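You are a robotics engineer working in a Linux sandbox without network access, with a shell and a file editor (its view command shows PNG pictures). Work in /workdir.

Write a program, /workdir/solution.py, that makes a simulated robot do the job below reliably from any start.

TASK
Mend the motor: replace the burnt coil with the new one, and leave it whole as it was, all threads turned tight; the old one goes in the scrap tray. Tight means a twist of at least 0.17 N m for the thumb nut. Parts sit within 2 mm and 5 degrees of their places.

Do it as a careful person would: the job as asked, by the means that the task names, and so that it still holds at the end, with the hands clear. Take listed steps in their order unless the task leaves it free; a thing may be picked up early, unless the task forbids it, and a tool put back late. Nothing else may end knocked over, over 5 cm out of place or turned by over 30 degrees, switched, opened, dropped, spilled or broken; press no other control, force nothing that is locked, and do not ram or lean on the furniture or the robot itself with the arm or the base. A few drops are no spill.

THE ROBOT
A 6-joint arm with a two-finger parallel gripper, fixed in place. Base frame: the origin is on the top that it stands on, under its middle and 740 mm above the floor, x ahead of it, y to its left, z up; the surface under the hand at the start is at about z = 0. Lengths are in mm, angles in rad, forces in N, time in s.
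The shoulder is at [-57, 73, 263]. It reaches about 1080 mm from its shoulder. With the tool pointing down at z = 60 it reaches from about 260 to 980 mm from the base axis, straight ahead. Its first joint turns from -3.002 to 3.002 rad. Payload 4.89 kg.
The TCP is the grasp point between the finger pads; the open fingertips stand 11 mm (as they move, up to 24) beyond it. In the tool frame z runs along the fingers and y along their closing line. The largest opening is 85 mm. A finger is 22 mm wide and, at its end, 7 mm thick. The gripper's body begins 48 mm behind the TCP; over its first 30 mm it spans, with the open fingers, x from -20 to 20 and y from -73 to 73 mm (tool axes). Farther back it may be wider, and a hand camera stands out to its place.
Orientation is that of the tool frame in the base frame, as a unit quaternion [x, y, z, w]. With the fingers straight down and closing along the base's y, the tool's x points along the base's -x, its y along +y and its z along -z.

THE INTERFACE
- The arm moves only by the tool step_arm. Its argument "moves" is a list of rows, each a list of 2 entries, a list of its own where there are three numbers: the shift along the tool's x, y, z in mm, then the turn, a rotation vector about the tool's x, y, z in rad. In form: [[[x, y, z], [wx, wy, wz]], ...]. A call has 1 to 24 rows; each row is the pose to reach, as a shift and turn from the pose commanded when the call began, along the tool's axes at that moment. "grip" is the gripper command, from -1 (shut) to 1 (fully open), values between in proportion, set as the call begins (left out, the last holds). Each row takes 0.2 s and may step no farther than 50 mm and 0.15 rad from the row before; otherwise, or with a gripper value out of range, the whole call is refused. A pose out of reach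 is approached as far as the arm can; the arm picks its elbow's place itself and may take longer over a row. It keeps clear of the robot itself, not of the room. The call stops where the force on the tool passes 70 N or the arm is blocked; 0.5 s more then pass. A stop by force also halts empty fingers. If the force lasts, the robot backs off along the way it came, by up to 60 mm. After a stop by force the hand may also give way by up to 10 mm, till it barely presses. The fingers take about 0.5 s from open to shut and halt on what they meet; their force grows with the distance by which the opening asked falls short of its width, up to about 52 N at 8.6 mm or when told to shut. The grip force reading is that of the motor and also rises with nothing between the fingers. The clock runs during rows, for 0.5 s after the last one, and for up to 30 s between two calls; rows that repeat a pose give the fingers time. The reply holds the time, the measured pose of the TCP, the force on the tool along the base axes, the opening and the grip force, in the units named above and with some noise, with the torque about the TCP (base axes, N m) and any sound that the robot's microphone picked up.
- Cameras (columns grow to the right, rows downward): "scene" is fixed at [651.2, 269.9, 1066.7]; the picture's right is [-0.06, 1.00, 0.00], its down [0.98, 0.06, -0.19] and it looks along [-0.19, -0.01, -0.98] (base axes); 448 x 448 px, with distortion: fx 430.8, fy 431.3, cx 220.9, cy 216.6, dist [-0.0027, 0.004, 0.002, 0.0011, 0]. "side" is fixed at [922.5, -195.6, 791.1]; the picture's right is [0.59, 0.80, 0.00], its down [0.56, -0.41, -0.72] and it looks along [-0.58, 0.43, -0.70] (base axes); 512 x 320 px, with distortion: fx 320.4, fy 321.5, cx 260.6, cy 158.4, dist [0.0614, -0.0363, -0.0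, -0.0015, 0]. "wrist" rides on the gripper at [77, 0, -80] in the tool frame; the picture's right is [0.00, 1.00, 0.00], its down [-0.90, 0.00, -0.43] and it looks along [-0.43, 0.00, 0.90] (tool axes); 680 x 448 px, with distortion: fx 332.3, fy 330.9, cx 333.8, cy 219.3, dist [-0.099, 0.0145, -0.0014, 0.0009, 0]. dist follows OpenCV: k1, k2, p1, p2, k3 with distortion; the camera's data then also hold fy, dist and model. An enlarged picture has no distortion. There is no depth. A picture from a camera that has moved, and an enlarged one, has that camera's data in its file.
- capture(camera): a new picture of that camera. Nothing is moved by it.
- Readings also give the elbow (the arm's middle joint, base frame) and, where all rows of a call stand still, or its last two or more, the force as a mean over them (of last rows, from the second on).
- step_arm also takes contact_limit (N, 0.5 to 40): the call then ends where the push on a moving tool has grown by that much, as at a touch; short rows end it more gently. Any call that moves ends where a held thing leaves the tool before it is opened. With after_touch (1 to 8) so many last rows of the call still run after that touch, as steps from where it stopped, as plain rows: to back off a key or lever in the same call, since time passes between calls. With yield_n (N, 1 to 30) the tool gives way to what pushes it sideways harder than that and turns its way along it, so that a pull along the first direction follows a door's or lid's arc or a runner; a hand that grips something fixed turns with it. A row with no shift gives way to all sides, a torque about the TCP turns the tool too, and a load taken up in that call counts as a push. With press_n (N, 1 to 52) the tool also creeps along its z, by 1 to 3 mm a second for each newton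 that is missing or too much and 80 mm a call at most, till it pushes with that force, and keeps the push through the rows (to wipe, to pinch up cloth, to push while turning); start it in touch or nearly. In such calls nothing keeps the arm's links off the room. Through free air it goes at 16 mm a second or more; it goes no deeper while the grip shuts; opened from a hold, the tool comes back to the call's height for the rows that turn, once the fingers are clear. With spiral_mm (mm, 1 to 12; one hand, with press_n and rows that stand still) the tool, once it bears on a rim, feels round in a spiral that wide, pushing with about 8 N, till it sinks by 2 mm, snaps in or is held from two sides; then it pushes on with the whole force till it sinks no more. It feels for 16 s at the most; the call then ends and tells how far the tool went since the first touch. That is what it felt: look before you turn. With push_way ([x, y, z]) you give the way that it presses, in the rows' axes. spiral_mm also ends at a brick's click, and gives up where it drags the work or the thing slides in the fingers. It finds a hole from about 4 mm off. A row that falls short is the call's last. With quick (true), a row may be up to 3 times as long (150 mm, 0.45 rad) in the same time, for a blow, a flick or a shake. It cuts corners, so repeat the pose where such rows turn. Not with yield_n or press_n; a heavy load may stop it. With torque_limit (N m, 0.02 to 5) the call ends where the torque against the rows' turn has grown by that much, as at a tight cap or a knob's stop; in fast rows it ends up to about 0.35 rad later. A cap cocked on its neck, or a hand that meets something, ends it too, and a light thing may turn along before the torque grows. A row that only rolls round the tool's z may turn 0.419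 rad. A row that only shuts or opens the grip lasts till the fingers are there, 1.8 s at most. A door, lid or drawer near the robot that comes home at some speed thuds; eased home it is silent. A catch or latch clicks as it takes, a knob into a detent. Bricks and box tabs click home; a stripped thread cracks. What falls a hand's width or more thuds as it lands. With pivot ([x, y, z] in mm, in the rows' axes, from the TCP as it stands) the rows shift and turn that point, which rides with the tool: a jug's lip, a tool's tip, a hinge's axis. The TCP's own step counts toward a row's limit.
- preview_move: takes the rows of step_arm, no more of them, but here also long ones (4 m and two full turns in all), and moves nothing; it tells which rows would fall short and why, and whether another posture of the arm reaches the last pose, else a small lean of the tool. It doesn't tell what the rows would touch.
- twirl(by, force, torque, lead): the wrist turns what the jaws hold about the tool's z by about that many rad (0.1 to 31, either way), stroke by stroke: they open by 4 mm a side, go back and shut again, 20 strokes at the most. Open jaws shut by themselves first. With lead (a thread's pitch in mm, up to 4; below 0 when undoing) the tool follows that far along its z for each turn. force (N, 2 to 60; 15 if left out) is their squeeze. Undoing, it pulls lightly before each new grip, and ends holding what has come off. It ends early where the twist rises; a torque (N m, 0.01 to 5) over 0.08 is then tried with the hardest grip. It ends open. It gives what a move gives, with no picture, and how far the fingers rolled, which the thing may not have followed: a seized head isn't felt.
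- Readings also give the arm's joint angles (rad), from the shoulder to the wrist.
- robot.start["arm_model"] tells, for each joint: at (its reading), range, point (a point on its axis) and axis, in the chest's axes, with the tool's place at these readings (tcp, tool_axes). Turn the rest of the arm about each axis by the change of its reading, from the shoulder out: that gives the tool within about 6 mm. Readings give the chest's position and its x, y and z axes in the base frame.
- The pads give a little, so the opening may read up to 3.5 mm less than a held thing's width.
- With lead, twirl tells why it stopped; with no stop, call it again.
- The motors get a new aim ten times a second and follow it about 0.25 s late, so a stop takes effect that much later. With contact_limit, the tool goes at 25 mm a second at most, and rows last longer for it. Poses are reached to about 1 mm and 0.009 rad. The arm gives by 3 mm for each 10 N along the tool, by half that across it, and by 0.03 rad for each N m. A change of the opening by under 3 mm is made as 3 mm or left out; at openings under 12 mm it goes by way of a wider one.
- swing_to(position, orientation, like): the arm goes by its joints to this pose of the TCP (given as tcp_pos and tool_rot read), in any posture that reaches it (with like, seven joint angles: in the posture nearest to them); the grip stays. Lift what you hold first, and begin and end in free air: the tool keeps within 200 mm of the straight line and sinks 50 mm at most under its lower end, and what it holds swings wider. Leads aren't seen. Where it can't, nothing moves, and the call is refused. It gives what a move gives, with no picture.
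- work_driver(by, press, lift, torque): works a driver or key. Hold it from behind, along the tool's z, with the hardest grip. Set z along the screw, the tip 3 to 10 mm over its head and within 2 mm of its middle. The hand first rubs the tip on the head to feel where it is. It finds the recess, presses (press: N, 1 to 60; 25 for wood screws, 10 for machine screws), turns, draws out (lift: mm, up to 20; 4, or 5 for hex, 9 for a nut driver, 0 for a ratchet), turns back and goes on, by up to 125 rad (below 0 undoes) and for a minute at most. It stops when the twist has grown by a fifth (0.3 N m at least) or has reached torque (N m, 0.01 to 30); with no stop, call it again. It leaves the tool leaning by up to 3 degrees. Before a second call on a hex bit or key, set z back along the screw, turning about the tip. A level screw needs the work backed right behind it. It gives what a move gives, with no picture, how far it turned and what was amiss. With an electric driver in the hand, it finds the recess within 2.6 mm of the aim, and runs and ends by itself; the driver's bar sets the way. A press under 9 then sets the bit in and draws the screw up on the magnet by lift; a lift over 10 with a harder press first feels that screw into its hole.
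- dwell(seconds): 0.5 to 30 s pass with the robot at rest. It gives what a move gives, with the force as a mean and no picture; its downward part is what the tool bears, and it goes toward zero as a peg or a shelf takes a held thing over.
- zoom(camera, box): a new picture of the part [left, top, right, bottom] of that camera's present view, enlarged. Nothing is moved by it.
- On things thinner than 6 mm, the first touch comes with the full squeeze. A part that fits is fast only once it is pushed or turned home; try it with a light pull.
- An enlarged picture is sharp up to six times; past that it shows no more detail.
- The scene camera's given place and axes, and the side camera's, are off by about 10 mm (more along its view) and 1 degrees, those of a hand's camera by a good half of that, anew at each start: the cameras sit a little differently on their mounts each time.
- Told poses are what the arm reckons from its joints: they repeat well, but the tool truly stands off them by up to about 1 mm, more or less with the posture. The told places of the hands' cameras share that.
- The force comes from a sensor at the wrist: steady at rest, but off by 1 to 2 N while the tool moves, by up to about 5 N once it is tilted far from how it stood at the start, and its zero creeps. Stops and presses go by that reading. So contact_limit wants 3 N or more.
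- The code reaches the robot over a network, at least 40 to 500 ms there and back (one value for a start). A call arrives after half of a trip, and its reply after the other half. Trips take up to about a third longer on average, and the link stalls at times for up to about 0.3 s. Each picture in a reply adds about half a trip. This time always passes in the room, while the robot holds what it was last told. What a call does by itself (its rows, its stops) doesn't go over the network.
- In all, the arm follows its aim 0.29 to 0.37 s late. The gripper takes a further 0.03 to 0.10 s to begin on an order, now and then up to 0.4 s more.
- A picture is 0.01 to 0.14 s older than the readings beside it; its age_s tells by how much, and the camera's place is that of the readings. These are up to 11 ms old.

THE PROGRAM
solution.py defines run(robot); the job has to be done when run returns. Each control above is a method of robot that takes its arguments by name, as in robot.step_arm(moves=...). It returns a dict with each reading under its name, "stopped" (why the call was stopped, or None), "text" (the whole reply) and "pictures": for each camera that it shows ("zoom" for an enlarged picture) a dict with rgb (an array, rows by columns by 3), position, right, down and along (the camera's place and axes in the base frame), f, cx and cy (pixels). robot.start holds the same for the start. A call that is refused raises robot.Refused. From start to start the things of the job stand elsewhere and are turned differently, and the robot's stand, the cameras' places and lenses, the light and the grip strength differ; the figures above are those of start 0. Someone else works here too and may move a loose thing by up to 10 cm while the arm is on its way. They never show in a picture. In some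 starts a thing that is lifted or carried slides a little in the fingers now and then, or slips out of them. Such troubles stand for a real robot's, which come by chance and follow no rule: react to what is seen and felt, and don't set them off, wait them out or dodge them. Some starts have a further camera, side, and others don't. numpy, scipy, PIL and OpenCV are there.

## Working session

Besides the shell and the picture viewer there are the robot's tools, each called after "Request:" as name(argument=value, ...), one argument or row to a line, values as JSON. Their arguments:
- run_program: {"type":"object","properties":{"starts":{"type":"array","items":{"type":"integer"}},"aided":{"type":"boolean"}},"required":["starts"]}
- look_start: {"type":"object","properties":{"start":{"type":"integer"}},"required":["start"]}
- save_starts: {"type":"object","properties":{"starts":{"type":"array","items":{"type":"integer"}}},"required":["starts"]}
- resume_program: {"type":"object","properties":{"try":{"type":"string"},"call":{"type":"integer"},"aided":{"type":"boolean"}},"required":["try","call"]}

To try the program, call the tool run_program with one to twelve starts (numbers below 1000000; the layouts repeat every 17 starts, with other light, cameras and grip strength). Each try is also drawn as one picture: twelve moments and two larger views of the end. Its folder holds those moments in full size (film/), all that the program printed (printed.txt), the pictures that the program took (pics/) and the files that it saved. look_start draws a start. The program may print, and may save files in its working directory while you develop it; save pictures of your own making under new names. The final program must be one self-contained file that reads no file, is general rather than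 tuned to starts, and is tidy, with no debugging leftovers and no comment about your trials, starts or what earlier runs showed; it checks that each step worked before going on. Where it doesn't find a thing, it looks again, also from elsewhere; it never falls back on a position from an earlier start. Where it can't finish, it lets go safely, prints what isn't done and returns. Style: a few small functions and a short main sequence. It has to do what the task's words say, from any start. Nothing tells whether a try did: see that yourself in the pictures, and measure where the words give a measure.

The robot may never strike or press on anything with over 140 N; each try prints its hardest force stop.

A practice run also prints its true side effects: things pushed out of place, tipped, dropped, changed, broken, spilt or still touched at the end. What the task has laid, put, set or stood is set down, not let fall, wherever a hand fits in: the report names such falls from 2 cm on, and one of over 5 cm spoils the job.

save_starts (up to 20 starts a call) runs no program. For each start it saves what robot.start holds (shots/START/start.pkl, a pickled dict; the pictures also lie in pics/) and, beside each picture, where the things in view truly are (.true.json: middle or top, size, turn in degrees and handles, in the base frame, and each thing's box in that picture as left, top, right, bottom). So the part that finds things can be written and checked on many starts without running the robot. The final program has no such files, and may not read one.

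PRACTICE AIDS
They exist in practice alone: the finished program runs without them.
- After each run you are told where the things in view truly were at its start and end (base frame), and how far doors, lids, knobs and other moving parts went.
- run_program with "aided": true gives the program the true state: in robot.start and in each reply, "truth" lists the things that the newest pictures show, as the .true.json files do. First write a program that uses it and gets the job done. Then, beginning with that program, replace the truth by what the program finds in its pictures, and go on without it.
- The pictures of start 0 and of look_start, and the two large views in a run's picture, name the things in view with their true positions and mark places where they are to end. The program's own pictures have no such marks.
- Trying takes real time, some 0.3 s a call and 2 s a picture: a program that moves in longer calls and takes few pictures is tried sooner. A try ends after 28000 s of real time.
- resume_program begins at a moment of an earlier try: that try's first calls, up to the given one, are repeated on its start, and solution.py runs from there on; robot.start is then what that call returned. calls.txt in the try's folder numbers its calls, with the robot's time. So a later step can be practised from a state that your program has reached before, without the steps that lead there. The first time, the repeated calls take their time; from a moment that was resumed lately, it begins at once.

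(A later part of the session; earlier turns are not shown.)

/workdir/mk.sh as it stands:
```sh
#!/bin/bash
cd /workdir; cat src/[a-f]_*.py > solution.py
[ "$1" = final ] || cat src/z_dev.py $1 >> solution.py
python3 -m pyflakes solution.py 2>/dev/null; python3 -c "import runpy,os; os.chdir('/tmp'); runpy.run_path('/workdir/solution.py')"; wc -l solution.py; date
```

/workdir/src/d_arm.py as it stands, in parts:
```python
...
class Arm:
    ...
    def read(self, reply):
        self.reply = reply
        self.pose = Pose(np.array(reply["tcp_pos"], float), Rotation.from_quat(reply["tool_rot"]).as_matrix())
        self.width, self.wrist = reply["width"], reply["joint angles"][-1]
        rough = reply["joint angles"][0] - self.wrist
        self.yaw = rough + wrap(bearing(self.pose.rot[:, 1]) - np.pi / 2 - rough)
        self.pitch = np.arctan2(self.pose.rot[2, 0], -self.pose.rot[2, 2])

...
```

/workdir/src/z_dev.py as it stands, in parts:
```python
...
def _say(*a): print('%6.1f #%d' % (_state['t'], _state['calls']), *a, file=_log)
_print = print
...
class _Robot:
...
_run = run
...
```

Request:
run_program(
  starts=[1,2,3,4,5,6,10,15],
  aided=true,
)

```text
start 1: the program crashed; ended at 4 s after 2 calls; force stops 0; side effects: none; picture: runs/024_start1/film.png
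truly, at the start (base frame, mm): new coil middle [619.0, 125.0, 20.0], turned -139.0 degrees; motor cover middle [400.0, 200.0, 81.0], turned 0.0 degrees; thumb nut middle [354.0, 200.0, 93.0], turned 0.0 degrees; thumb nut middle [446.0, 200.0, 93.0], turned 0.0 degrees; fan propeller middle [399.0, 214.0, 134.0], turned 0.0 degrees; burnt coil middle [400.0, 200.0, 58.0], turned 0.0 degrees; motor scrap top [782.0, 161.0, 4.0], turned 13.0 degrees; pivot block middle [260.0, -120.0, 15.0], turned -14.0 degrees
truly, at the end (base frame, mm): new coil middle [619.0, 125.0, 20.0], turned -139.0 degrees; motor cover middle [400.0, 200.0, 81.0], turned 0.0 degrees; thumb nut middle [354.0, 200.0, 93.0], turned 0.0 degrees; thumb nut middle [446.0, 200.0, 93.0], turned 0.0 degrees; fan propeller middle [399.0, 214.0, 134.0], turned 0.0 degrees; motor scrap top [782.0, 161.0, 4.0], turned 13.0 degrees; rotor stand middle [590.0, 310.0, 8.0], turned 0.0 degrees
Traceback (most recent call last):
  File "solution.py", line 1194, in run
    _run(_Robot(robot))
    ~~~~^^^^^^^^^^^^^^^
  File "solution.py", line 1117, in run
    while steps and attempt(bench, *steps[0][1:]):
                    ~~~~~~~^^^^^^^^^^^^^^^^^^^^^^
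  File "solution.py", line 1190, in attempt
    try: return _attempt(bench, step, *args)
                ~~~~~~~~^^^^^^^^^^^^^^^^^^^^
  File "solution.py", line 1093, in attempt
    step(bench, *args)
    ~~~~^^^^^^^^^^^^^^
  File "solution.py", line 836, in locate_motor
    for shot, middle, half in bench.wide_views(part):
                              ~~~~~~~~~~~~~~~~^^^^^^
  File "solution.py", line 616, in wide_views
    yield self.view(part, (x, y), height, yaw), level((x, y)) + 50 * heading(yaw), 420
          ~~~~~~~~~^^^^^^^^^^^^^^^^^^^^^^^^^^^
  File "solution.py", line 608, in view
    return self.arm.look(self.things(but=part), **framing)
           ~~~~~~~~~~~~~^^^^^^^^^^^^^^^^^^^^^^^^^^^^^^^^^^
  File "solution.py", line 1162, in _look2
    _shots.append(dict(call=s.call, screens=[(tuple(q), names.get(id(so), 'motor')) for q, so in screens], at=k.get('at'), cam={k: v for k, v in _state['pic'].items() if k != 'rgb'}, tool=tuple(s.tool), width=self.width, mount=self.mount.copy(), truth=_state['truth'], load=self.load and self.load.name, hold=self.load and tuple(self.hold)))
                                                                                                                                                                                                  ^^^^^^
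AttributeError: 'Shot' object has no attribute 'tool'

start 2: the program crashed; ended at 4 s after 2 calls; force stops 0; side effects: none; picture: runs/024_start2/film.png
truly, at the start (base frame, mm): new coil middle [558.0, 229.0, 20.0], turned 166.0 degrees; motor cover middle [400.0, 200.0, 81.0], turned 0.0 degrees; thumb nut middle [354.0, 200.0, 93.0], turned 0.0 degrees; thumb nut middle [446.0, 200.0, 93.0], turned 0.0 degrees; fan propeller middle [399.0, 214.0, 134.0], turned 0.0 degrees; burnt coil middle [400.0, 200.0, 58.0], turned 0.0 degrees; motor scrap top [695.0, 152.0, 4.0], turned 11.0 degrees; rotor stand middle [590.0, 310.0, 8.0], turned 0.0 degrees
truly, at the end (base frame, mm): new coil middle [558.0, 229.0, 20.0], turned 166.0 degrees; motor cover middle [400.0, 200.0, 81.0], turned 0.0 degrees; thumb nut middle [354.0, 200.0, 93.0], turned 0.0 degrees; thumb nut middle [446.0, 200.0, 93.0], turned 0.0 degrees; fan propeller middle [399.0, 214.0, 134.0], turned 0.0 degrees; burnt coil middle [400.0, 200.0, 58.0], turned 0.0 degrees; motor scrap top [695.0, 152.0, 4.0], turned 11.0 degrees; scrap tray middle [695.0, 152.0, 13.0], turned 11.0 degrees; rotor stand middle [590.0, 310.0, 8.0], turned 0.0 degrees
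Traceback (most recent call last):
  File "solution.py", line 1194, in run
    _run(_Robot(robot))
    ~~~~^^^^^^^^^^^^^^^
  File "solution.py", line 1117, in run
    while steps and attempt(bench, *steps[0][1:]):
                    ~~~~~~~^^^^^^^^^^^^^^^^^^^^^^
  File "solution.py", line 1190, in attempt
    try: return _attempt(bench, step, *args)
                ~~~~~~~~^^^^^^^^^^^^^^^^^^^^
  File "solution.py", line 1093, in attempt
    step(bench, *args)
    ~~~~^^^^^^^^^^^^^^
  File "solution.py", line 836, in locate_motor
    for shot, middle, half in bench.wide_views(part):
                              ~~~~~~~~~~~~~~~~^^^^^^
  File "solution.py", line 616, in wide_views
    yield self.view(part, (x, y), height, yaw), level((x, y)) + 50 * heading(yaw), 420
          ~~~~~~~~~^^^^^^^^^^^^^^^^^^^^^^^^^^^
  File "solution.py", line 608, in view
    return self.arm.look(self.things(but=part), **framing)
           ~~~~~~~~~~~~~^^^^^^^^^^^^^^^^^^^^^^^^^^^^^^^^^^
  File "solution.py", line 1162, in _look2
    _shots.append(dict(call=s.call, screens=[(tuple(q), names.get(id(so), 'motor')) for q, so in screens], at=k.get('at'), cam={k: v for k, v in _state['pic'].items() if k != 'rgb'}, tool=tuple(s.tool), width=self.width, mount=self.mount.copy(), truth=_state['truth'], load=self.load and self.load.name, hold=self.load and tuple(self.hold)))
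                                                                                                                                                                                                  ^^^^^^
AttributeError: 'Shot' object has no attribute 'tool'

start 3: the program crashed; ended at 4 s after 2 calls; force stops 0; side effects: none; picture: runs/024_start3/film.png
truly, at the start (base frame, mm): new coil middle [528.0, 122.0, 20.0], turned -177.0 degrees; motor cover middle [350.0, 200.0, 81.0], turned 0.0 degrees; thumb nut middle [304.0, 200.0, 93.0], turned 0.0 degrees; thumb nut middle [396.0, 200.0, 93.0], turned 0.0 degrees; fan propeller middle [349.0, 214.0, 134.0], turned 0.0 degrees; burnt coil middle [350.0, 200.0, 58.0], turned 0.0 degrees; motor scrap top [701.0, 248.0, 4.0], turned -13.0 degrees; fan motor leaflet middle [350.0, 522.0, 133.0], turned -8.0 degrees; rotor stand middle [540.0, 310.0, 8.0], turned 0.0 degrees
truly, at the end (base frame, mm): new coil middle [528.0, 122.0, 20.0], turned -177.0 degrees; motor cover middle [350.0, 200.0, 81.0], turned 0.0 degrees; thumb nut middle [304.0, 200.0, 93.0], turned 0.0 degrees; thumb nut middle [396.0, 200.0, 93.0], turned 0.0 degrees; fan propeller middle [349.0, 214.0, 134.0], turned 0.0 degrees; burnt coil middle [350.0, 200.0, 58.0], turned 0.0 degrees; motor scrap top [701.0, 248.0, 4.0], turned -13.0 degrees; rotor stand middle [540.0, 310.0, 8.0], turned 0.0 degrees
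Traceback (most recent call last):
  File "solution.py", line 1194, in run
    _run(_Robot(robot))
    ~~~~^^^^^^^^^^^^^^^
  File "solution.py", line 1117, in run
    while steps and attempt(bench, *steps[0][1:]):
                    ~~~~~~~^^^^^^^^^^^^^^^^^^^^^^
  File "solution.py", line 1190, in attempt
    try: return _attempt(bench, step, *args)
                ~~~~~~~~^^^^^^^^^^^^^^^^^^^^
  File "solution.py", line 1093, in attempt
    step(bench, *args)
    ~~~~^^^^^^^^^^^^^^
  File "solution.py", line 836, in locate_motor
    for shot, middle, half in bench.wide_views(part):
                              ~~~~~~~~~~~~~~~~^^^^^^
  File "solution.py", line 616, in wide_views
    yield self.view(part, (x, y), height, yaw), level((x, y)) + 50 * heading(yaw), 420
          ~~~~~~~~~^^^^^^^^^^^^^^^^^^^^^^^^^^^
  File "solution.py", line 608, in view
    return self.arm.look(self.things(but=part), **framing)
           ~~~~~~~~~~~~~^^^^^^^^^^^^^^^^^^^^^^^^^^^^^^^^^^
  File "solution.py", line 1162, in _look2
    _shots.append(dict(call=s.call, screens=[(tuple(q), names.get(id(so), 'motor')) for q, so in screens], at=k.get('at'), cam={k: v for k, v in _state['pic'].items() if k != 'rgb'}, tool=tuple(s.tool), width=self.width, mount=self.mount.copy(), truth=_state['truth'], load=self.load and self.load.name, hold=self.load and tuple(self.hold)))
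                                                                                                                                                                                                  ^^^^^^
AttributeError: 'Shot' object has no attribute 'tool'

start 4: the program crashed; ended at 4 s after 2 calls; force stops 0; side effects: none; picture: runs/024_start4/film.png
truly, at the start (base frame, mm): new coil middle [616.0, 170.0, 20.0], turned -91.0 degrees; motor cover middle [400.0, 250.0, 81.0], turned 0.0 degrees; thumb nut middle [354.0, 250.0, 93.0], turned 0.0 degrees; thumb nut middle [446.0, 250.0, 93.0], turned 0.0 degrees; fan propeller middle [399.0, 264.0, 134.0], turned 0.0 degrees; burnt coil middle [400.0, 250.0, 58.0], turned 0.0 degrees; motor scrap top [785.0, 293.0, 4.0], turned 8.0 degrees; rotor stand middle [590.0, 360.0, 8.0], turned 0.0 degrees; scrap tray middle [785.0, 293.0, 13.0], turned 8.0 degrees; washer rest middle [760.0, 10.0, 7.0], turned -9.0 degrees
truly, at the end (base frame, mm): new coil middle [616.0, 170.0, 20.0], turned -91.0 degrees; motor cover middle [400.0, 250.0, 81.0], turned 0.0 degrees; thumb nut middle [354.0, 250.0, 93.0], turned 0.0 degrees; thumb nut middle [446.0, 250.0, 93.0], turned 0.0 degrees; fan propeller middle [399.0, 264.0, 134.0], turned 0.0 degrees; burnt coil middle [400.0, 250.0, 58.0], turned 0.0 degrees; motor scrap top [785.0, 293.0, 4.0], turned 8.0 degrees
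Traceback (most recent call last):
  File "solution.py", line 1194, in run
    _run(_Robot(robot))
    ~~~~^^^^^^^^^^^^^^^
  File "solution.py", line 1117, in run
    while steps and attempt(bench, *steps[0][1:]):
                    ~~~~~~~^^^^^^^^^^^^^^^^^^^^^^
  File "solution.py", line 1190, in attempt
    try: return _attempt(bench, step, *args)
                ~~~~~~~~^^^^^^^^^^^^^^^^^^^^
  File "solution.py", line 1093, in attempt
    step(bench, *args)
    ~~~~^^^^^^^^^^^^^^
  File "solution.py", line 836, in locate_motor
    for shot, middle, half in bench.wide_views(part):
                              ~~~~~~~~~~~~~~~~^^^^^^
  File "solution.py", line 616, in wide_views
    yield self.view(part, (x, y), height, yaw), level((x, y)) + 50 * heading(yaw), 420
          ~~~~~~~~~^^^^^^^^^^^^^^^^^^^^^^^^^^^
  File "solution.py", line 608, in view
    return self.arm.look(self.things(but=part), **framing)
           ~~~~~~~~~~~~~^^^^^^^^^^^^^^^^^^^^^^^^^^^^^^^^^^
  File "solution.py", line 1162, in _look2
    _shots.append(dict(call=s.call, screens=[(tuple(q), names.get(id(so), 'motor')) for q, so in screens], at=k.get('at'), cam={k: v for k, v in _state['pic'].items() if k != 'rgb'}, tool=tuple(s.tool), width=self.width, mount=self.mount.copy(), truth=_state['truth'], load=self.load and self.load.name, hold=self.load and tuple(self.hold)))
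                                                                                                                                                                                                  ^^^^^^
AttributeError: 'Shot' object has no attribute 'tool'

start 5: the program crashed; ended at 4 s after 2 calls; force stops 0; side effects: none; picture: runs/024_start5/film.png
truly, at the start (base frame, mm): new coil middle [599.0, 79.0, 20.0], turned -1.0 degrees; motor cover middle [400.0, 250.0, 81.0], turned 0.0 degrees; thumb nut middle [354.0, 250.0, 93.0], turned 0.0 degrees; thumb nut middle [446.0, 250.0, 93.0], turned 0.0 degrees; fan propeller middle [399.0, 264.0, 134.0], turned 0.0 degrees; burnt coil middle [400.0, 250.0, 58.0], turned 0.0 degrees; motor scrap top [595.0, 202.0, 4.0], turned 0.0 degrees; fan motor leaflet middle [282.0, 503.0, 133.0], turned 12.0 degrees
truly, at the end (base frame, mm): new coil middle [599.0, 79.0, 20.0], turned -1.0 degrees; motor cover middle [400.0, 250.0, 81.0], turned 0.0 degrees; thumb nut middle [354.0, 250.0, 93.0], turned 0.0 degrees; thumb nut middle [446.0, 250.0, 93.0], turned 0.0 degrees; fan propeller middle [399.0, 264.0, 134.0], turned 0.0 degrees; burnt coil middle [400.0, 250.0, 58.0], turned 0.0 degrees; motor scrap top [595.0, 202.0, 4.0], turned 0.0 degrees; scrap tray middle [595.0, 202.0, 13.0], turned 0.0 degrees
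Traceback (most recent call last):
  File "solution.py", line 1194, in run
    _run(_Robot(robot))
    ~~~~^^^^^^^^^^^^^^^
  File "solution.py", line 1117, in run
    while steps and attempt(bench, *steps[0][1:]):
                    ~~~~~~~^^^^^^^^^^^^^^^^^^^^^^
  File "solution.py", line 1190, in attempt
    try: return _attempt(bench, step, *args)
                ~~~~~~~~^^^^^^^^^^^^^^^^^^^^
  File "solution.py", line 1093, in attempt
    step(bench, *args)
    ~~~~^^^^^^^^^^^^^^
  File "solution.py", line 836, in locate_motor
    for shot, middle, half in bench.wide_views(part):
                              ~~~~~~~~~~~~~~~~^^^^^^
  File "solution.py", line 616, in wide_views
    yield self.view(part, (x, y), height, yaw), level((x, y)) + 50 * heading(yaw), 420
          ~~~~~~~~~^^^^^^^^^^^^^^^^^^^^^^^^^^^
  File "solution.py", line 608, in view
    return self.arm.look(self.things(but=part), **framing)
           ~~~~~~~~~~~~~^^^^^^^^^^^^^^^^^^^^^^^^^^^^^^^^^^
  File "solution.py", line 1162, in _look2
    _shots.append(dict(call=s.call, screens=[(tuple(q), names.get(id(so), 'motor')) for q, so in screens], at=k.get('at'), cam={k: v for k, v in _state['pic'].items() if k != 'rgb'}, tool=tuple(s.tool), width=self.width, mount=self.mount.copy(), truth=_state['truth'], load=self.load and self.load.name, hold=self.load and tuple(self.hold)))
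                                                                                                                                                                                                  ^^^^^^
AttributeError: 'Shot' object has no attribute 'tool'

start 6: the program crashed; ended at 4 s after 2 calls; force stops 0; side effects: none; picture: runs/024_start6/film.png
truly, at the start (base frame, mm): new coil middle [616.0, 134.0, 20.0], turned 125.0 degrees; motor cover middle [450.0, 150.0, 81.0], turned 0.0 degrees; thumb nut middle [404.0, 150.0, 93.0], turned 0.0 degrees; thumb nut middle [496.0, 150.0, 93.0], turned 0.0 degrees; fan propeller middle [449.0, 164.0, 134.0], turned 0.0 degrees; burnt coil middle [450.0, 150.0, 58.0], turned 0.0 degrees; motor scrap top [799.0, 277.0, 4.0], turned -11.0 degrees; fan motor leaflet middle [364.0, 459.0, 133.0], turned -13.0 degrees
truly, at the end (base frame, mm): new coil middle [616.0, 134.0, 20.0], turned 125.0 degrees; motor cover middle [450.0, 150.0, 81.0], turned 0.0 degrees; thumb nut middle [404.0, 150.0, 93.0], turned 0.0 degrees; thumb nut middle [496.0, 150.0, 93.0], turned 0.0 degrees; fan propeller middle [449.0, 164.0, 134.0], turned 0.0 degrees; motor scrap top [799.0, 277.0, 4.0], turned -11.0 degrees; rotor stand middle [640.0, 260.0, 8.0], turned 0.0 degrees
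Traceback (most recent call last):
  File "solution.py", line 1194, in run
    _run(_Robot(robot))
    ~~~~^^^^^^^^^^^^^^^
  File "solution.py", line 1117, in run
    while steps and attempt(bench, *steps[0][1:]):
                    ~~~~~~~^^^^^^^^^^^^^^^^^^^^^^
  File "solution.py", line 1190, in attempt
    try: return _attempt(bench, step, *args)
                ~~~~~~~~^^^^^^^^^^^^^^^^^^^^
  File "solution.py", line 1093, in attempt
    step(bench, *args)
    ~~~~^^^^^^^^^^^^^^
  File "solution.py", line 836, in locate_motor
    for shot, middle, half in bench.wide_views(part):
                              ~~~~~~~~~~~~~~~~^^^^^^
  File "solution.py", line 616, in wide_views
    yield self.view(part, (x, y), height, yaw), level((x, y)) + 50 * heading(yaw), 420
          ~~~~~~~~~^^^^^^^^^^^^^^^^^^^^^^^^^^^
  File "solution.py", line 608, in view
    return self.arm.look(self.things(but=part), **framing)
           ~~~~~~~~~~~~~^^^^^^^^^^^^^^^^^^^^^^^^^^^^^^^^^^
  File "solution.py", line 1162, in _look2
    _shots.append(dict(call=s.call, screens=[(tuple(q), names.get(id(so), 'motor')) for q, so in screens], at=k.get('at'), cam={k: v for k, v in _state['pic'].items() if k != 'rgb'}, tool=tuple(s.tool), width=self.width, mount=self.mount.copy(), truth=_state['truth'], load=self.load and self.load.name, hold=self.load and tuple(self.hold)))
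                                                                                                                                                                                                  ^^^^^^
AttributeError: 'Shot' object has no attribute 'tool'

start 10: the program crashed; ended at 4 s after 2 calls; force stops 0; side effects: none; picture: runs/024_start10/film.png
truly, at the start (base frame, mm): new coil middle [682.0, 119.0, 20.0], turned -68.0 degrees; motor cover middle [500.0, 150.0, 81.0], turned 0.0 degrees; thumb nut middle [454.0, 150.0, 93.0], turned 0.0 degrees; thumb nut middle [546.0, 150.0, 93.0], turned 0.0 degrees; fan propeller middle [499.0, 164.0, 134.0], turned 0.0 degrees; burnt coil middle [500.0, 150.0, 58.0], turned 0.0 degrees; motor scrap top [883.0, 229.0, 4.0], turned -18.0 degrees; fan motor leaflet middle [499.0, 453.0, 133.0], turned 8.0 degrees
truly, at the end (base frame, mm): new coil middle [682.0, 119.0, 20.0], turned -68.0 degrees; motor cover middle [500.0, 150.0, 81.0], turned 0.0 degrees; thumb nut middle [454.0, 150.0, 93.0], turned 0.0 degrees; thumb nut middle [546.0, 150.0, 93.0], turned 0.0 degrees; fan propeller middle [499.0, 164.0, 134.0], turned 0.0 degrees; burnt coil middle [500.0, 150.0, 58.0], turned 0.0 degrees; motor scrap top [883.0, 229.0, 4.0], turned -18.0 degrees
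Traceback (most recent call last):
  File "solution.py", line 1194, in run
    _run(_Robot(robot))
    ~~~~^^^^^^^^^^^^^^^
  File "solution.py", line 1117, in run
    while steps and attempt(bench, *steps[0][1:]):
                    ~~~~~~~^^^^^^^^^^^^^^^^^^^^^^
  File "solution.py", line 1190, in attempt
    try: return _attempt(bench, step, *args)
                ~~~~~~~~^^^^^^^^^^^^^^^^^^^^
  File "solution.py", line 1093, in attempt
    step(bench, *args)
    ~~~~^^^^^^^^^^^^^^
  File "solution.py", line 836, in locate_motor
    for shot, middle, half in bench.wide_views(part):
                              ~~~~~~~~~~~~~~~~^^^^^^
  File "solution.py", line 616, in wide_views
    yield self.view(part, (x, y), height, yaw), level((x, y)) + 50 * heading(yaw), 420
          ~~~~~~~~~^^^^^^^^^^^^^^^^^^^^^^^^^^^
  File "solution.py", line 608, in view
    return self.arm.look(self.things(but=part), **framing)
           ~~~~~~~~~~~~~^^^^^^^^^^^^^^^^^^^^^^^^^^^^^^^^^^
  File "solution.py", line 1162, in _look2
    _shots.append(dict(call=s.call, screens=[(tuple(q), names.get(id(so), 'motor')) for q, so in screens], at=k.get('at'), cam={k: v for k, v in _state['pic'].items() if k != 'rgb'}, tool=tuple(s.tool), width=self.width, mount=self.mount.copy(), truth=_state['truth'], load=self.load and self.load.name, hold=self.load and tuple(self.hold)))
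                                                                                                                                                                                                  ^^^^^^
AttributeError: 'Shot' object has no attribute 'tool'

start 15: the program crashed; ended at 4 s after 2 calls; force stops 0; side effects: none; picture: runs/024_start15/film.png
truly, at the start (base frame, mm): new coil middle [327.0, 75.0, 20.0], turned 76.0 degrees; motor cover middle [300.0, 200.0, 81.0], turned 0.0 degrees; thumb nut middle [254.0, 200.0, 93.0], turned 0.0 degrees; thumb nut middle [346.0, 200.0, 93.0], turned 0.0 degrees; fan propeller middle [299.0, 214.0, 134.0], turned 0.0 degrees; burnt coil middle [300.0, 200.0, 58.0], turned 0.0 degrees; motor scrap top [565.0, 184.0, 4.0], turned -88.0 degrees; scrap tray middle [565.0, 184.0, 13.0], turned -88.0 degrees; washer rest middle [660.0, -40.0, 7.0], turned -9.0 degrees; rotor stand middle [490.0, 310.0, 8.0], turned 0.0 degrees
truly, at the end (base frame, mm): new coil middle [327.0, 75.0, 20.0], turned 76.0 degrees; motor cover middle [300.0, 200.0, 81.0], turned 0.0 degrees; thumb nut middle [254.0, 200.0, 93.0], turned 0.0 degrees; thumb nut middle [346.0, 200.0, 93.0], turned 0.0 degrees; fan propeller middle [299.0, 214.0, 134.0], turned 0.0 degrees; burnt coil middle [300.0, 200.0, 58.0], turned 0.0 degrees; motor scrap top [565.0, 184.0, 4.0], turned -88.0 degrees; scrap tray middle [565.0, 184.0, 13.0], turned -88.0 degrees; rotor stand middle [490.0, 310.0, 8.0], turned 0.0 degrees
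Traceback (most recent call last):
  File "solution.py", line 1194, in run
    _run(_Robot(robot))
    ~~~~^^^^^^^^^^^^^^^
  File "solution.py", line 1117, in run
    while steps and attempt(bench, *steps[0][1:]):
                    ~~~~~~~^^^^^^^^^^^^^^^^^^^^^^
  File "solution.py", line 1190, in attempt
    try: return _attempt(bench, step, *args)
                ~~~~~~~~^^^^^^^^^^^^^^^^^^^^
  File "solution.py", line 1093, in attempt
    step(bench, *args)
    ~~~~^^^^^^^^^^^^^^
  File "solution.py", line 836, in locate_motor
    for shot, middle, half in bench.wide_views(part):
                              ~~~~~~~~~~~~~~~~^^^^^^
  File "solution.py", line 616, in wide_views
    yield self.view(part, (x, y), height, yaw), level((x, y)) + 50 * heading(yaw), 420
          ~~~~~~~~~^^^^^^^^^^^^^^^^^^^^^^^^^^^
  File "solution.py", line 608, in view
    return self.arm.look(self.things(but=part), **framing)
           ~~~~~~~~~~~~~^^^^^^^^^^^^^^^^^^^^^^^^^^^^^^^^^^
  File "solution.py", line 1162, in _look2
    _shots.append(dict(call=s.call, screens=[(tuple(q), names.get(id(so), 'motor')) for q, so in screens], at=k.get('at'), cam={k: v for k, v in _state['pic'].items() if k != 'rgb'}, tool=tuple(s.tool), width=self.width, mount=self.mount.copy(), truth=_state['truth'], load=self.load and self.load.name, hold=self.load and tuple(self.hold)))
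                                                                                                                                                                                                  ^^^^^^
AttributeError: 'Shot' object has no attribute 'tool'
```

```bash
cd /workdir && python3 - <<'EOF'
def sub(path, old, new, count=1):
    s=open(path).read(); assert old in s, (path, old[:60]); open(path,'w').write(s.replace(old,new,count))
p='/workdir/src/z_dev.py'
sub(p,'tool=tuple(s.tool)','tool=tuple(self.pose)')
sub(p,'''    _run(_Robot(robot))
''','''    try: _run(_Robot(robot))
    except Exception as e:
        import traceback; _say('CRASH', traceback.format_exc()); _print('CRASH', repr(e)[:150]); return
''')
EOF
./mk.sh
```

```text
1199 solution.py
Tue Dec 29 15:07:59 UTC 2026
```

Request:
run_program(
  starts=[1,2,4,5,10,15],
  aided=true,
)

```text
start 1: the program ran to its end; ended at 1368 s after 689 calls; force stops 0; side effects: none; picture: runs/025_start1/film.png
truly, at the start (base frame, mm): new coil middle [619.0, 125.0, 20.0], turned -139.0 degrees; motor cover middle [400.0, 200.0, 81.0], turned 0.0 degrees; thumb nut middle [354.0, 200.0, 93.0], turned 0.0 degrees; thumb nut middle [446.0, 200.0, 93.0], turned 0.0 degrees; fan propeller middle [399.0, 214.0, 134.0], turned 0.0 degrees; burnt coil middle [400.0, 200.0, 58.0], turned 0.0 degrees; motor scrap top [782.0, 161.0, 4.0], turned 13.0 degrees; pivot block middle [260.0, -120.0, 15.0], turned -14.0 degrees
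truly, at the end (base frame, mm): motor rotor middle [400.0, 200.0, 86.0], turned 0.0 degrees; new coil middle [639.0, 136.0, 29.0], turned -85.0 degrees; motor cover middle [640.0, 10.0, 18.0], turned 1.0 degrees; thumb nut middle [541.0, 151.0, 8.0], turned -67.0 degrees; thumb nut middle [550.0, 230.0, 8.0], turned -23.0 degrees; fan propeller middle [454.0, 29.0, 18.0], turned 0.0 degrees; burnt coil middle [780.0, 161.0, 24.0], turned 4.0 degrees; motor scrap top [782.0, 161.0, 4.0], turned 13.0 degrees; fan motor leaflet middle [473.0, 495.0, 133.0], turned 0.0 degrees
Trouble: the burnt coil is not in the scrap tray.
Trouble: the new coil slipped out of the fingers.
Trouble: the new coil was not found.
Trouble: the new coil was not found.
Trouble: the new coil was not found.
Trouble: the new coil was not found.
Trouble: the new coil was not found.
Trouble: the new coil was not found.
Trouble: the new coil was not found.
Not done: fitting the new coil; fitting the cover; fitting a thumb nut; fitting a thumb nut; tightening the thumb nuts; fitting the propeller.

start 2: the program ran to its end; ended at 1305 s after 708 calls; force stops 0; side effects: none; picture: runs/025_start2/film.png
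truly, at the start (base frame, mm): new coil middle [558.0, 229.0, 20.0], turned 166.0 degrees; motor cover middle [400.0, 200.0, 81.0], turned 0.0 degrees; thumb nut middle [354.0, 200.0, 93.0], turned 0.0 degrees; thumb nut middle [446.0, 200.0, 93.0], turned 0.0 degrees; fan propeller middle [399.0, 214.0, 134.0], turned 0.0 degrees; burnt coil middle [400.0, 200.0, 58.0], turned 0.0 degrees; motor scrap top [695.0, 152.0, 4.0], turned 11.0 degrees; rotor stand middle [590.0, 310.0, 8.0], turned 0.0 degrees
truly, at the end (base frame, mm): new coil middle [400.0, 200.0, 58.0], turned 166.0 degrees; motor cover middle [400.0, 200.0, 81.0], turned 0.0 degrees; thumb nut middle [354.0, 200.0, 93.0], turned -77.0 degrees; thumb nut middle [446.0, 200.0, 93.0], turned 95.0 degrees; fan propeller middle [399.0, 214.0, 134.0], turned 0.0 degrees; burnt coil middle [695.0, 152.0, 24.0], turned 1.0 degrees; motor scrap top [695.0, 152.0, 4.0], turned 11.0 degrees; rotor stand middle [590.0, 310.0, 8.0], turned 0.0 degrees; pivot block middle [260.0, -120.0, 15.0], turned -14.0 degrees; fan motor leaflet middle [333.0, 497.0, 133.0], turned 14.0 degrees; scrap tray middle [695.0, 152.0, 13.0], turned 11.0 degrees
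Trouble: the motor's cover was not made out.
Trouble: the motor's cover was not made out.
Trouble: the motor's cover was not made out.
Trouble: the motor's cover was not made out.
Trouble: the new coil slipped out of the fingers.
The new coil has slid in the fingers.
Trouble: the new coil does not sit in its place.
The new coil has slid in the fingers.
Trouble: the cover does not sit in its place.
The thumb nut has slid in the fingers.
Trouble: the thumb nut does not go into its place.
The thumb nut has slid in the fingers.
Trouble: the thumb nut does not go into its place.
The thumb nut has slid in the fingers.
The motor is mended.

start 4: the program ran to its end; ended at 1359 s after 642 calls; force stops 0; side effects: none; picture: runs/025_start4/film.png
truly, at the start (base frame, mm): new coil middle [616.0, 170.0, 20.0], turned -91.0 degrees; motor cover middle [400.0, 250.0, 81.0], turned 0.0 degrees; thumb nut middle [354.0, 250.0, 93.0], turned 0.0 degrees; thumb nut middle [446.0, 250.0, 93.0], turned 0.0 degrees; fan propeller middle [399.0, 264.0, 134.0], turned 0.0 degrees; burnt coil middle [400.0, 250.0, 58.0], turned 0.0 degrees; motor scrap top [785.0, 293.0, 4.0], turned 8.0 degrees; rotor stand middle [590.0, 360.0, 8.0], turned 0.0 degrees; scrap tray middle [785.0, 293.0, 13.0], turned 8.0 degrees; washer rest middle [760.0, 10.0, 7.0], turned -9.0 degrees
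truly, at the end (base frame, mm): new coil middle [399.0, 250.0, 58.0], turned -94.0 degrees; motor cover middle [400.0, 250.0, 80.0], turned 0.0 degrees; thumb nut middle [354.0, 250.0, 93.0], turned -86.0 degrees; thumb nut middle [446.0, 250.0, 93.0], turned -145.0 degrees; fan propeller middle [399.0, 264.0, 134.0], turned 0.0 degrees; burnt coil middle [785.0, 293.0, 24.0], turned 0.0 degrees; motor scrap top [785.0, 293.0, 4.0], turned 8.0 degrees; rotor stand middle [590.0, 360.0, 8.0], turned 0.0 degrees; pivot block middle [260.0, -70.0, 15.0], turned -14.0 degrees; fan motor leaflet middle [349.0, 547.0, 133.0], turned 6.0 degrees
The new coil has slid in the fingers.
Trouble: the new coil does not sit in its place.
The new coil has slid in the fingers.
Trouble: the new coil does not sit in its place.
The new coil has slid in the fingers.
Trouble: the new coil does not sit in its place.
The new coil has slid in the fingers.
The cover has slid in the fingers.
The thumb nut has slid in the fingers.
Trouble: the thumb nut does not go into its place.
The thumb nut has slid in the fingers.
Trouble: the thumb nuts do not stay tight.
The motor is mended.

start 5: the program ran to its end; ended at 1971 s after 701 calls; force stops 0; side effects: none; picture: runs/025_start5/film.png
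truly, at the start (base frame, mm): new coil middle [599.0, 79.0, 20.0], turned -1.0 degrees; motor cover middle [400.0, 250.0, 81.0], turned 0.0 degrees; thumb nut middle [354.0, 250.0, 93.0], turned 0.0 degrees; thumb nut middle [446.0, 250.0, 93.0], turned 0.0 degrees; fan propeller middle [399.0, 264.0, 134.0], turned 0.0 degrees; burnt coil middle [400.0, 250.0, 58.0], turned 0.0 degrees; motor scrap top [595.0, 202.0, 4.0], turned 0.0 degrees; fan motor leaflet middle [282.0, 503.0, 133.0], turned 12.0 degrees
truly, at the end (base frame, mm): new coil middle [400.0, 250.0, 58.0], turned -1.0 degrees; motor cover middle [400.0, 250.0, 81.0], turned 0.0 degrees; thumb nut middle [354.0, 250.0, 93.0], turned 4.0 degrees; thumb nut middle [446.0, 250.0, 93.0], turned -139.0 degrees; fan propeller middle [399.0, 264.0, 134.0], turned 0.0 degrees; burnt coil middle [595.0, 202.0, 24.0], turned 0.0 degrees; motor scrap top [595.0, 202.0, 4.0], turned 0.0 degrees; scrap tray middle [595.0, 202.0, 13.0], turned 0.0 degrees; fan motor leaflet middle [282.0, 503.0, 133.0], turned 12.0 degrees; rotor stand middle [590.0, 360.0, 8.0], turned 0.0 degrees; pivot block middle [260.0, -70.0, 15.0], turned -14.0 degrees
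The new coil has slid in the fingers.
Trouble: the new coil does not go into its place.
The new coil has slid in the fingers.
Trouble: the cover does not sit in its place.
Trouble: the thumb nuts do not stay tight.
Trouble: the thumb nuts do not stay tight.
Trouble: the thumb nuts do not stay tight.
The motor is mended.

start 10: the program ran to its end; ended at 1661 s after 927 calls; force stops 0; side effects: none; picture: runs/025_start10/film.png
truly, at the start (base frame, mm): new coil middle [682.0, 119.0, 20.0], turned -68.0 degrees; motor cover middle [500.0, 150.0, 81.0], turned 0.0 degrees; thumb nut middle [454.0, 150.0, 93.0], turned 0.0 degrees; thumb nut middle [546.0, 150.0, 93.0], turned 0.0 degrees; fan propeller middle [499.0, 164.0, 134.0], turned 0.0 degrees; burnt coil middle [500.0, 150.0, 58.0], turned 0.0 degrees; motor scrap top [883.0, 229.0, 4.0], turned -18.0 degrees; fan motor leaflet middle [499.0, 453.0, 133.0], turned 8.0 degrees
truly, at the end (base frame, mm): new coil middle [500.0, 150.0, 58.0], turned -68.0 degrees; motor cover middle [500.0, 150.0, 81.0], turned 0.0 degrees; thumb nut middle [454.0, 150.0, 93.0], turned -134.0 degrees; thumb nut middle [546.0, 150.0, 93.0], turned -132.0 degrees; fan propeller middle [499.0, 164.0, 134.0], turned 0.0 degrees; burnt coil middle [881.0, 229.0, 24.0], turned 2.0 degrees; motor scrap top [883.0, 229.0, 4.0], turned -18.0 degrees; rotor stand middle [690.0, 260.0, 8.0], turned 0.0 degrees; pivot block middle [360.0, -170.0, 15.0], turned -14.0 degrees; fan motor leaflet middle [499.0, 453.0, 133.0], turned 8.0 degrees
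Trouble: the propeller slipped out of the fingers.
Trouble: the scrap tray was not found.
Trouble: the scrap tray was not found.
Trouble: the scrap tray was not found.
Trouble: the scrap tray was not found.
Trouble: the scrap tray was not found.
Trouble: the cover does not sit in its place.
Trouble: the cover does not sit in its place.
Trouble: the cover does not sit in its place.
The thumb nut has slid in the fingers.
The thumb nut has slid in the fingers.
Trouble: the thumb nut does not go into its place.
The thumb nut has slid in the fingers.
Trouble: the thumb nut does not go into its place.
The thumb nut has slid in the fingers.
The motor is mended.

start 15: the program ran to its end; ended at 808 s after 475 calls; force stops 3, the hardest at 121 N; side effects: none; picture: runs/025_start15/film.png
truly, at the start (base frame, mm): new coil middle [327.0, 75.0, 20.0], turned 76.0 degrees; motor cover middle [300.0, 200.0, 81.0], turned 0.0 degrees; thumb nut middle [254.0, 200.0, 93.0], turned 0.0 degrees; thumb nut middle [346.0, 200.0, 93.0], turned 0.0 degrees; fan propeller middle [299.0, 214.0, 134.0], turned 0.0 degrees; burnt coil middle [300.0, 200.0, 58.0], turned 0.0 degrees; motor scrap top [565.0, 184.0, 4.0], turned -88.0 degrees; scrap tray middle [565.0, 184.0, 13.0], turned -88.0 degrees; washer rest middle [660.0, -40.0, 7.0], turned -9.0 degrees; rotor stand middle [490.0, 310.0, 8.0], turned 0.0 degrees
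truly, at the end (base frame, mm): motor rotor middle [300.0, 200.0, 86.0], turned 17.0 degrees; new coil middle [300.0, 200.0, 58.0], turned -16.0 degrees; motor cover middle [690.0, 55.0, 18.0], turned 0.0 degrees; thumb nut middle [425.0, 120.0, 8.0], turned -112.0 degrees; thumb nut middle [435.0, 190.0, 8.0], turned -65.0 degrees; fan propeller middle [465.0, -5.0, 18.0], turned 0.0 degrees; burnt coil middle [565.0, 184.0, 24.0], turned 0.0 degrees; motor scrap top [565.0, 184.0, 4.0], turned -88.0 degrees; rotor stand middle [490.0, 310.0, 8.0], turned 0.0 degrees; scrap tray middle [565.0, 184.0, 13.0], turned -88.0 degrees; fan motor leaflet middle [179.0, 433.0, 133.0], turned 8.0 degrees
The new coil has slid in the fingers.
Trouble: the new coil does not sit in its place.
The new coil has slid in the fingers.
Trouble: the new coil does not sit in its place.
The new coil has slid in the fingers.
Trouble: the new coil does not sit in its place.
The new coil has slid in the fingers.
Trouble: the new coil does not sit in its place.
The new coil has slid in the fingers.
Trouble: the new coil sits askew in the fingers.
The new coil has slid in the fingers.
Trouble: the new coil does not sit in its place.
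The new coil has slid in the fingers.
Trouble: the new coil sits askew in the fingers.
The new coil has slid in the fingers.
The new coil has slid in the fingers.
Trouble: the new coil does not sit in its place.
Not done: fitting the new coil; fitting the cover; fitting a thumb nut; fitting a thumb nut; tightening the thumb nuts; fitting the propeller.
```

```bash
cd /workdir; grep -h -E 'calib' runs/025_start*/log.txt | cut -c1-150; echo; grep -h -E ' hold (new coil)' runs/025_start{4,15}/log.txt | sed 's/array//g' | cut -c1-250 | head -14; echo; grep -h -E 'examine (new coil|cover)' runs/025_start{4,10,15}/log.txt | cut -c1-160 | head -40
```

```text
  13.8 #7   calib [400.12 200.4  116.  ] tilt 0.0 yaw -30.1 0.98 [ 3.88 -2.45 -2.19] [-0.33 -0.16 -0.15]
  59.5 #31   calib [400.03 200.43  63.  ] tilt 0.0 yaw -0.1 0.86 [ 3.44 -1.43 -3.58] [-0.21 -0.07 -0.19]
  12.6 #7   calib [500.15 149.79 116.  ] tilt 0.0 yaw -30.2 0.99 [-1.2  -2.64 19.35] [-0.2  -0.35 -0.15]
  82.3 #51   calib [499.91 150.07  63.  ] tilt 0.0 yaw -0.2 0.87 [-1.45 -1.66 18.28] [-0.02 -0.28 -0.17]
  12.8 #7   calib [300.89 200.48 116.  ] tilt 0.0 yaw -30.6 0.99 [5.4  6.21 8.37] [-0.66  0.49  0.14]
  53.3 #31   calib [300.48 200.1   63.  ] tilt 0.0 yaw -0.1 0.85 [4.88 7.05 6.86] [-0.56  0.66 -0.31]
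  12.5 #7   calib [400.66 199.82 116.  ] tilt 0.0 yaw -30.3 0.98 [-1.36 -3.93  4.09] [-0.26 -0.28 -0.11]
  52.6 #31   calib [400.86 199.96  63.  ] tilt 0.0 yaw -60.2 0.54 [-1.75 -3.75  2.28] [-0.32 -0.18 -0.22]
  73.0 #43   calib [400.65 200.17  63.  ] tilt 0.0 yaw -60.1 0.54 [-2.33 -3.98  2.27] [-0.38 -0.02 -0.24]
  93.3 #55   calib [400.7  199.85  63.  ] tilt 0.0 yaw -60.0 0.54 [-1.84 -3.28  2.63] [-0.18 -0.15 -0.37]
 113.5 #67   calib [400.69 199.99  63.  ] tilt 0.0 yaw -60.0 0.54 [-1.82 -3.68  2.03] [-0.3  -0.13 -0.35]
 133.6 #79   calib [400.82 199.95  63.  ] tilt 0.0 yaw -0.2 0.89 [-2.19 -3.96  2.7 ] [-0.35 -0.09 -0.23]
  12.9 #7   calib [400.38 250.32 116.  ] tilt 0.0 yaw -30.1 0.99 [ 2.24 -1.01  2.1 ] [0.16 0.15 0.03]
  54.5 #31   calib [400.36 250.36  63.  ] tilt 0.0 yaw -0.1 0.86 [1.42 1.15 1.08] [0.57 0.34 0.  ]
  14.3 #7   calib [400.69 249.51 116.  ] tilt 0.0 yaw -30.2 0.99 [-2.6  -6.2  19.95] [0.03 0.01 0.05]
  60.9 #31   calib [400.54 249.63  63.  ] tilt 0.0 yaw -0.2 0.88 [-3.56 -5.61 18.73] [0.12 0.28 0.03]

 378.3 #197  hold new coil seen (([ 1.89,  1.67, 51.98]), ([-1.6 ,  0.57, -1.96])) sc 0.67 model [-0.11  0.07 54.6 ] world [616.01 169.76   0.  ] tilt 0.0 yaw -3.1 TRUE [615.0, 170.0, 20.0] tilt 0 yaw -91.0 z [0.0, 40.0]
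 387.3 #204  hold new coil seen (([ 0.  ,  0.14, 54.26]), ([ 0.35, -0.85, -1.53])) sc 0.67 model [-0.11  0.07 54.6 ] world [400.51 249.77 142.8 ] tilt 0.1 yaw -3.1 TRUE [400.0, 250.0, 163.0] tilt 0 yaw -91.0 z [143.0, 183.0]
 444.0 #239  hold new coil seen (([ 2.17,  0.24, 50.92]), ([-0.62, -0.24, -1.38])) sc 0.58 model [ 0.42 -0.22 54.03] world [399.77 251.11  38.17] tilt 0.0 yaw -5.1 TRUE [400.0, 251.0, 58.0] tilt 0 yaw -91.0 z [38.0, 78.0]
 449.9 #242  hold new coil seen (([ 0.79, -0.16, 53.5 ]), ([ 0.54, -0.32,  0.62])) sc 0.62 model [ 0.42 -0.22 54.03] world [400.57 249.87 143.18] tilt 0.6 yaw -5.1 TRUE [400.0, 250.0, 163.0] tilt 0 yaw -91.0 z [142.0, 183.0]
 506.8 #277  hold new coil seen (([ 2.17,  1.1 , 51.57]), ([-0.83, -0.47, -0.15])) sc 0.58 model [ 1.07  0.07 54.66] world [399.82 250.37  38.04] tilt 0.0 yaw -4.5 TRUE [400.0, 250.0, 58.0] tilt 0 yaw -91.0 z [38.0, 78.0]
 513.9 #281  hold new coil seen (([ 2.56,  0.41, 54.7 ]), ([0.25, 0.28, 1.69])) sc 0.57 model [ 1.07  0.07 54.66] world [400.83 250.47 143.14] tilt 0.1 yaw -4.6 TRUE [400.0, 251.0, 162.0] tilt 0 yaw -94.0 z [141.0, 182.0]
 571.7 #316  hold new coil seen (([ 1.27,  0.48, 51.94]), ([-0.85, -0.73,  0.5 ])) sc 0.54 model [-0.17 -0.14 54.65] world [400.47 250.77  38.25] tilt 0.0 yaw -5.0 TRUE [400.0, 251.0, 58.0] tilt 0 yaw -94.0 z [38.0, 78.0]
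 577.7 #319  hold new coil seen (([-0.13, -0.11, 54.13]), ([ 0.4 , -0.86,  3.41])) sc 0.63 model [-0.17 -0.14 54.65] world [400.37 249.97 142.85] tilt 0.0 yaw -5.1 TRUE [400.0, 250.0, 163.0] tilt 0 yaw -94.0 z [143.0, 183.0]
 358.0 #195  hold new coil seen (([ 3.6 ,  2.73, 50.84]), ([-2.82,  2.37, -0.43])) sc 0.61 model [-0.12 -0.14 54.  ] world [327.42  75.27   0.  ] tilt 0.0 yaw -2.4 TRUE [327.0, 76.0, 20.0] tilt 0 yaw 75.0 z [0.0, 40.0]
 364.2 #200  hold new coil seen (([ 0.83, -0.7 , 53.01]), ([4.51, 4.44, 1.01])) sc 0.46 model [-0.12 -0.14 54.  ] world [300.51 200.36 142.9 ] tilt 0.2 yaw -3.1 TRUE [300.0, 200.0, 163.0] tilt 0 yaw 75.0 z [143.0, 183.0]
 415.4 #231  hold new coil seen (([ 0.61,  1.51, 50.16]), ([-1.03, -1.86,  3.3 ])) sc 0.52 model [ 0.64 -0.   58.52] world [300.25 200.    32.68] tilt 0.0 yaw -1.4 TRUE [300.0, 200.0, 58.0] tilt 0 yaw 75.0 z [38.0, 78.0]
 421.9 #234  hold new coil seen (([ 1.94, -0.86, 51.86]), ([5.47, 3.72, 3.82])) sc 0.49 model [ 0.64 -0.   58.52] world [300.28 200.52 142.88] tilt 0.3 yaw -1.5 TRUE [299.0, 200.0, 168.0] tilt 0 yaw 75.0 z [148.0, 188.0]
 468.5 #265  hold new coil seen (([ 0.86,  2.41, 50.77]), ([-1.9 , -1.51,  1.1 ])) sc 0.54 model [ 0.3   0.   58.63] world [300.46 199.8   32.77] tilt 0.0 yaw 2.6 TRUE [300.0, 200.0, 58.0] tilt 0 yaw 75.0 z [38.0, 78.0]
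 474.5 #268  hold new coil seen (([ 2.17, -0.87, 51.85]), ([ 4.31,  4.24, -1.73])) sc 0.49 model [ 0.3   0.   58.63] world [300.51 200.5  142.27] tilt 0.3 yaw 2.4 TRUE [299.0, 200.0, 168.0] tilt 0 yaw 75.0 z [148.0, 188.0]

 365.6 #190  examine new coil [615.81 170.13  -0.  ] tilt 0.0 yaw -1.2 TRUE [616.0, 170.0, 20.0] tilt 0 yaw -91.0 z [0.0, 40.0]
 404.2 #214  examine new coil None TRUE [400.0, 251.0, 58.0] tilt 0 yaw -91.0 z [38.0, 78.0]
 414.2 #222  examine new coil None TRUE [400.0, 251.0, 58.0] tilt 0 yaw -91.0 z [38.0, 78.0]
 422.4 #228  examine new coil None TRUE [400.0, 251.0, 58.0] tilt 0 yaw -91.0 z [38.0, 78.0]
 433.1 #234  examine new coil [399.77 251.11  38.17] tilt 0.0 yaw -5.1 TRUE [400.0, 251.0, 58.0] tilt 0 yaw -91.0 z [38.0, 78.0]
 467.4 #252  examine new coil None TRUE [400.0, 251.0, 58.0] tilt 0 yaw -91.0 z [38.0, 78.0]
 477.4 #260  examine new coil None TRUE [400.0, 251.0, 58.0] tilt 0 yaw -91.0 z [38.0, 78.0]
 485.6 #266  examine new coil None TRUE [400.0, 251.0, 58.0] tilt 0 yaw -91.0 z [38.0, 78.0]
 496.1 #272  examine new coil [399.82 251.19  38.04] tilt 0.0 yaw -4.5 TRUE [400.0, 251.0, 58.0] tilt 0 yaw -91.0 z [38.0, 78.0]
 531.5 #291  examine new coil None TRUE [400.0, 251.0, 58.0] tilt 0 yaw -94.0 z [38.0, 78.0]
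 541.7 #299  examine new coil None TRUE [400.0, 251.0, 58.0] tilt 0 yaw -94.0 z [38.0, 78.0]
 550.3 #305  examine new coil None TRUE [400.0, 251.0, 58.0] tilt 0 yaw -94.0 z [38.0, 78.0]
 561.0 #311  examine new coil [400.47 251.16  38.25] tilt 0.0 yaw -5.0 TRUE [400.0, 251.0, 58.0] tilt 0 yaw -94.0 z [38.0, 78.0]
 595.0 #329  examine new coil [400.09 251.8   34.85] tilt 0.0 yaw -9.8 TRUE [399.0, 250.0, 58.0] tilt 0 yaw -94.0 z [38.0, 78.0]
 602.4 #335  examine cover [661.18  71.57  -0.  ] tilt 0.0 yaw 6.4 TRUE [661.0, 71.0, 18.0] tilt 0 yaw 6.0 z [0.0, 35.0]
 642.2 #359  examine cover [400.56 250.91  62.76] tilt 0.0 yaw -0.2 TRUE [400.0, 250.0, 81.0] tilt 0 yaw 0.0 z [63.0, 98.0]
 933.1 #543  examine new coil [681.61 118.9   -0.  ] tilt 0.0 yaw 2.9 TRUE [682.0, 119.0, 20.0] tilt 0 yaw -68.0 z [0.0, 40.0]
 971.9 #567  examine new coil [500.44 150.67  38.04] tilt 0.0 yaw -4.5 TRUE [500.0, 150.0, 58.0] tilt 0 yaw -68.0 z [38.0, 78.0]
 978.7 #573  examine cover [600.14 -74.69  -0.  ] tilt 0.0 yaw 179.9 TRUE [600.0, -75.0, 18.0] tilt 0 yaw 0.0 z [0.0, 35.0]
1019.3 #597  examine cover None TRUE [500.0, 150.0, 81.0] tilt 0 yaw 0.0 z [63.0, 98.0]
1029.9 #605  examine cover [500.25 150.19  63.1 ] tilt 0.0 yaw 179.9 TRUE [500.0, 150.0, 81.0] tilt 0 yaw 0.0 z [63.0, 98.0]
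1064.1 #623  examine cover None TRUE [500.0, 150.0, 81.0] tilt 0 yaw 0.0 z [63.0, 98.0]
1074.8 #631  examine cover [499.83 150.39  63.23] tilt 0.0 yaw -0.0 TRUE [500.0, 150.0, 81.0] tilt 0 yaw 0.0 z [63.0, 98.0]
1109.0 #649  examine cover None TRUE [500.0, 150.0, 81.0] tilt 0 yaw 0.0 z [63.0, 98.0]
1119.8 #657  examine cover [499.97 150.2   63.25] tilt 0.0 yaw -0.1 TRUE [500.0, 150.0, 81.0] tilt 0 yaw 0.0 z [63.0, 98.0]
1154.4 #675  examine cover [500.38 150.58  63.24] tilt 0.0 yaw -0.2 TRUE [500.0, 150.0, 81.0] tilt 0 yaw 0.0 z [63.0, 98.0]
 345.5 #188  examine new coil [328.24  74.65   0.  ] tilt 0.0 yaw 4.2 TRUE [327.0, 75.0, 20.0] tilt 0 yaw 76.0 z [0.0, 40.0]
 389.8 #212  examine new coil None TRUE [300.0, 200.0, 58.0] tilt 0 yaw 75.0 z [38.0, 78.0]
 399.4 #220  examine new coil None TRUE [300.0, 200.0, 58.0] tilt 0 yaw 75.0 z [38.0, 78.0]
 407.3 #226  examine new coil [300.25 200.51  32.68] tilt 0.0 yaw -1.4 TRUE [300.0, 200.0, 58.0] tilt 0 yaw 75.0 z [38.0, 78.0]
 443.4 #246  examine new coil None TRUE [300.0, 200.0, 58.0] tilt 0 yaw 76.0 z [38.0, 78.0]
 452.8 #254  examine new coil None TRUE [300.0, 200.0, 58.0] tilt 0 yaw 76.0 z [38.0, 78.0]
 460.5 #260  examine new coil [300.46 200.49  32.77] tilt 0.0 yaw 2.6 TRUE [300.0, 200.0, 58.0] tilt 0 yaw 76.0 z [38.0, 78.0]
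 504.6 #280  examine new coil None TRUE [300.0, 200.0, 58.0] tilt 0 yaw 74.0 z [38.0, 78.0]
 514.1 #288  examine new coil [300.9  200.31  32.6 ] tilt 0.0 yaw -4.2 TRUE [300.0, 200.0, 58.0] tilt 0 yaw 74.0 z [38.0, 78.0]
 545.6 #307  examine new coil None TRUE [300.0, 200.0, 58.0] tilt 0 yaw 75.0 z [38.0, 78.0]
 555.1 #315  examine new coil None TRUE [300.0, 200.0, 58.0] tilt 0 yaw 75.0 z [38.0, 78.0]
 562.8 #321  examine new coil None TRUE [300.0, 200.0, 58.0] tilt 0 yaw 75.0 z [38.0, 78.0]
 572.4 #327  examine new coil [300.47 200.64  37.41] tilt 0.0 yaw -2.6 TRUE [300.0, 200.0, 58.0] tilt 0 yaw 75.0 z [38.0, 78.0]
 610.2 #351  examine new coil None TRUE [373.0, 83.0, 20.0] tilt 0 yaw 29.0 z [0.0, 40.0]
```

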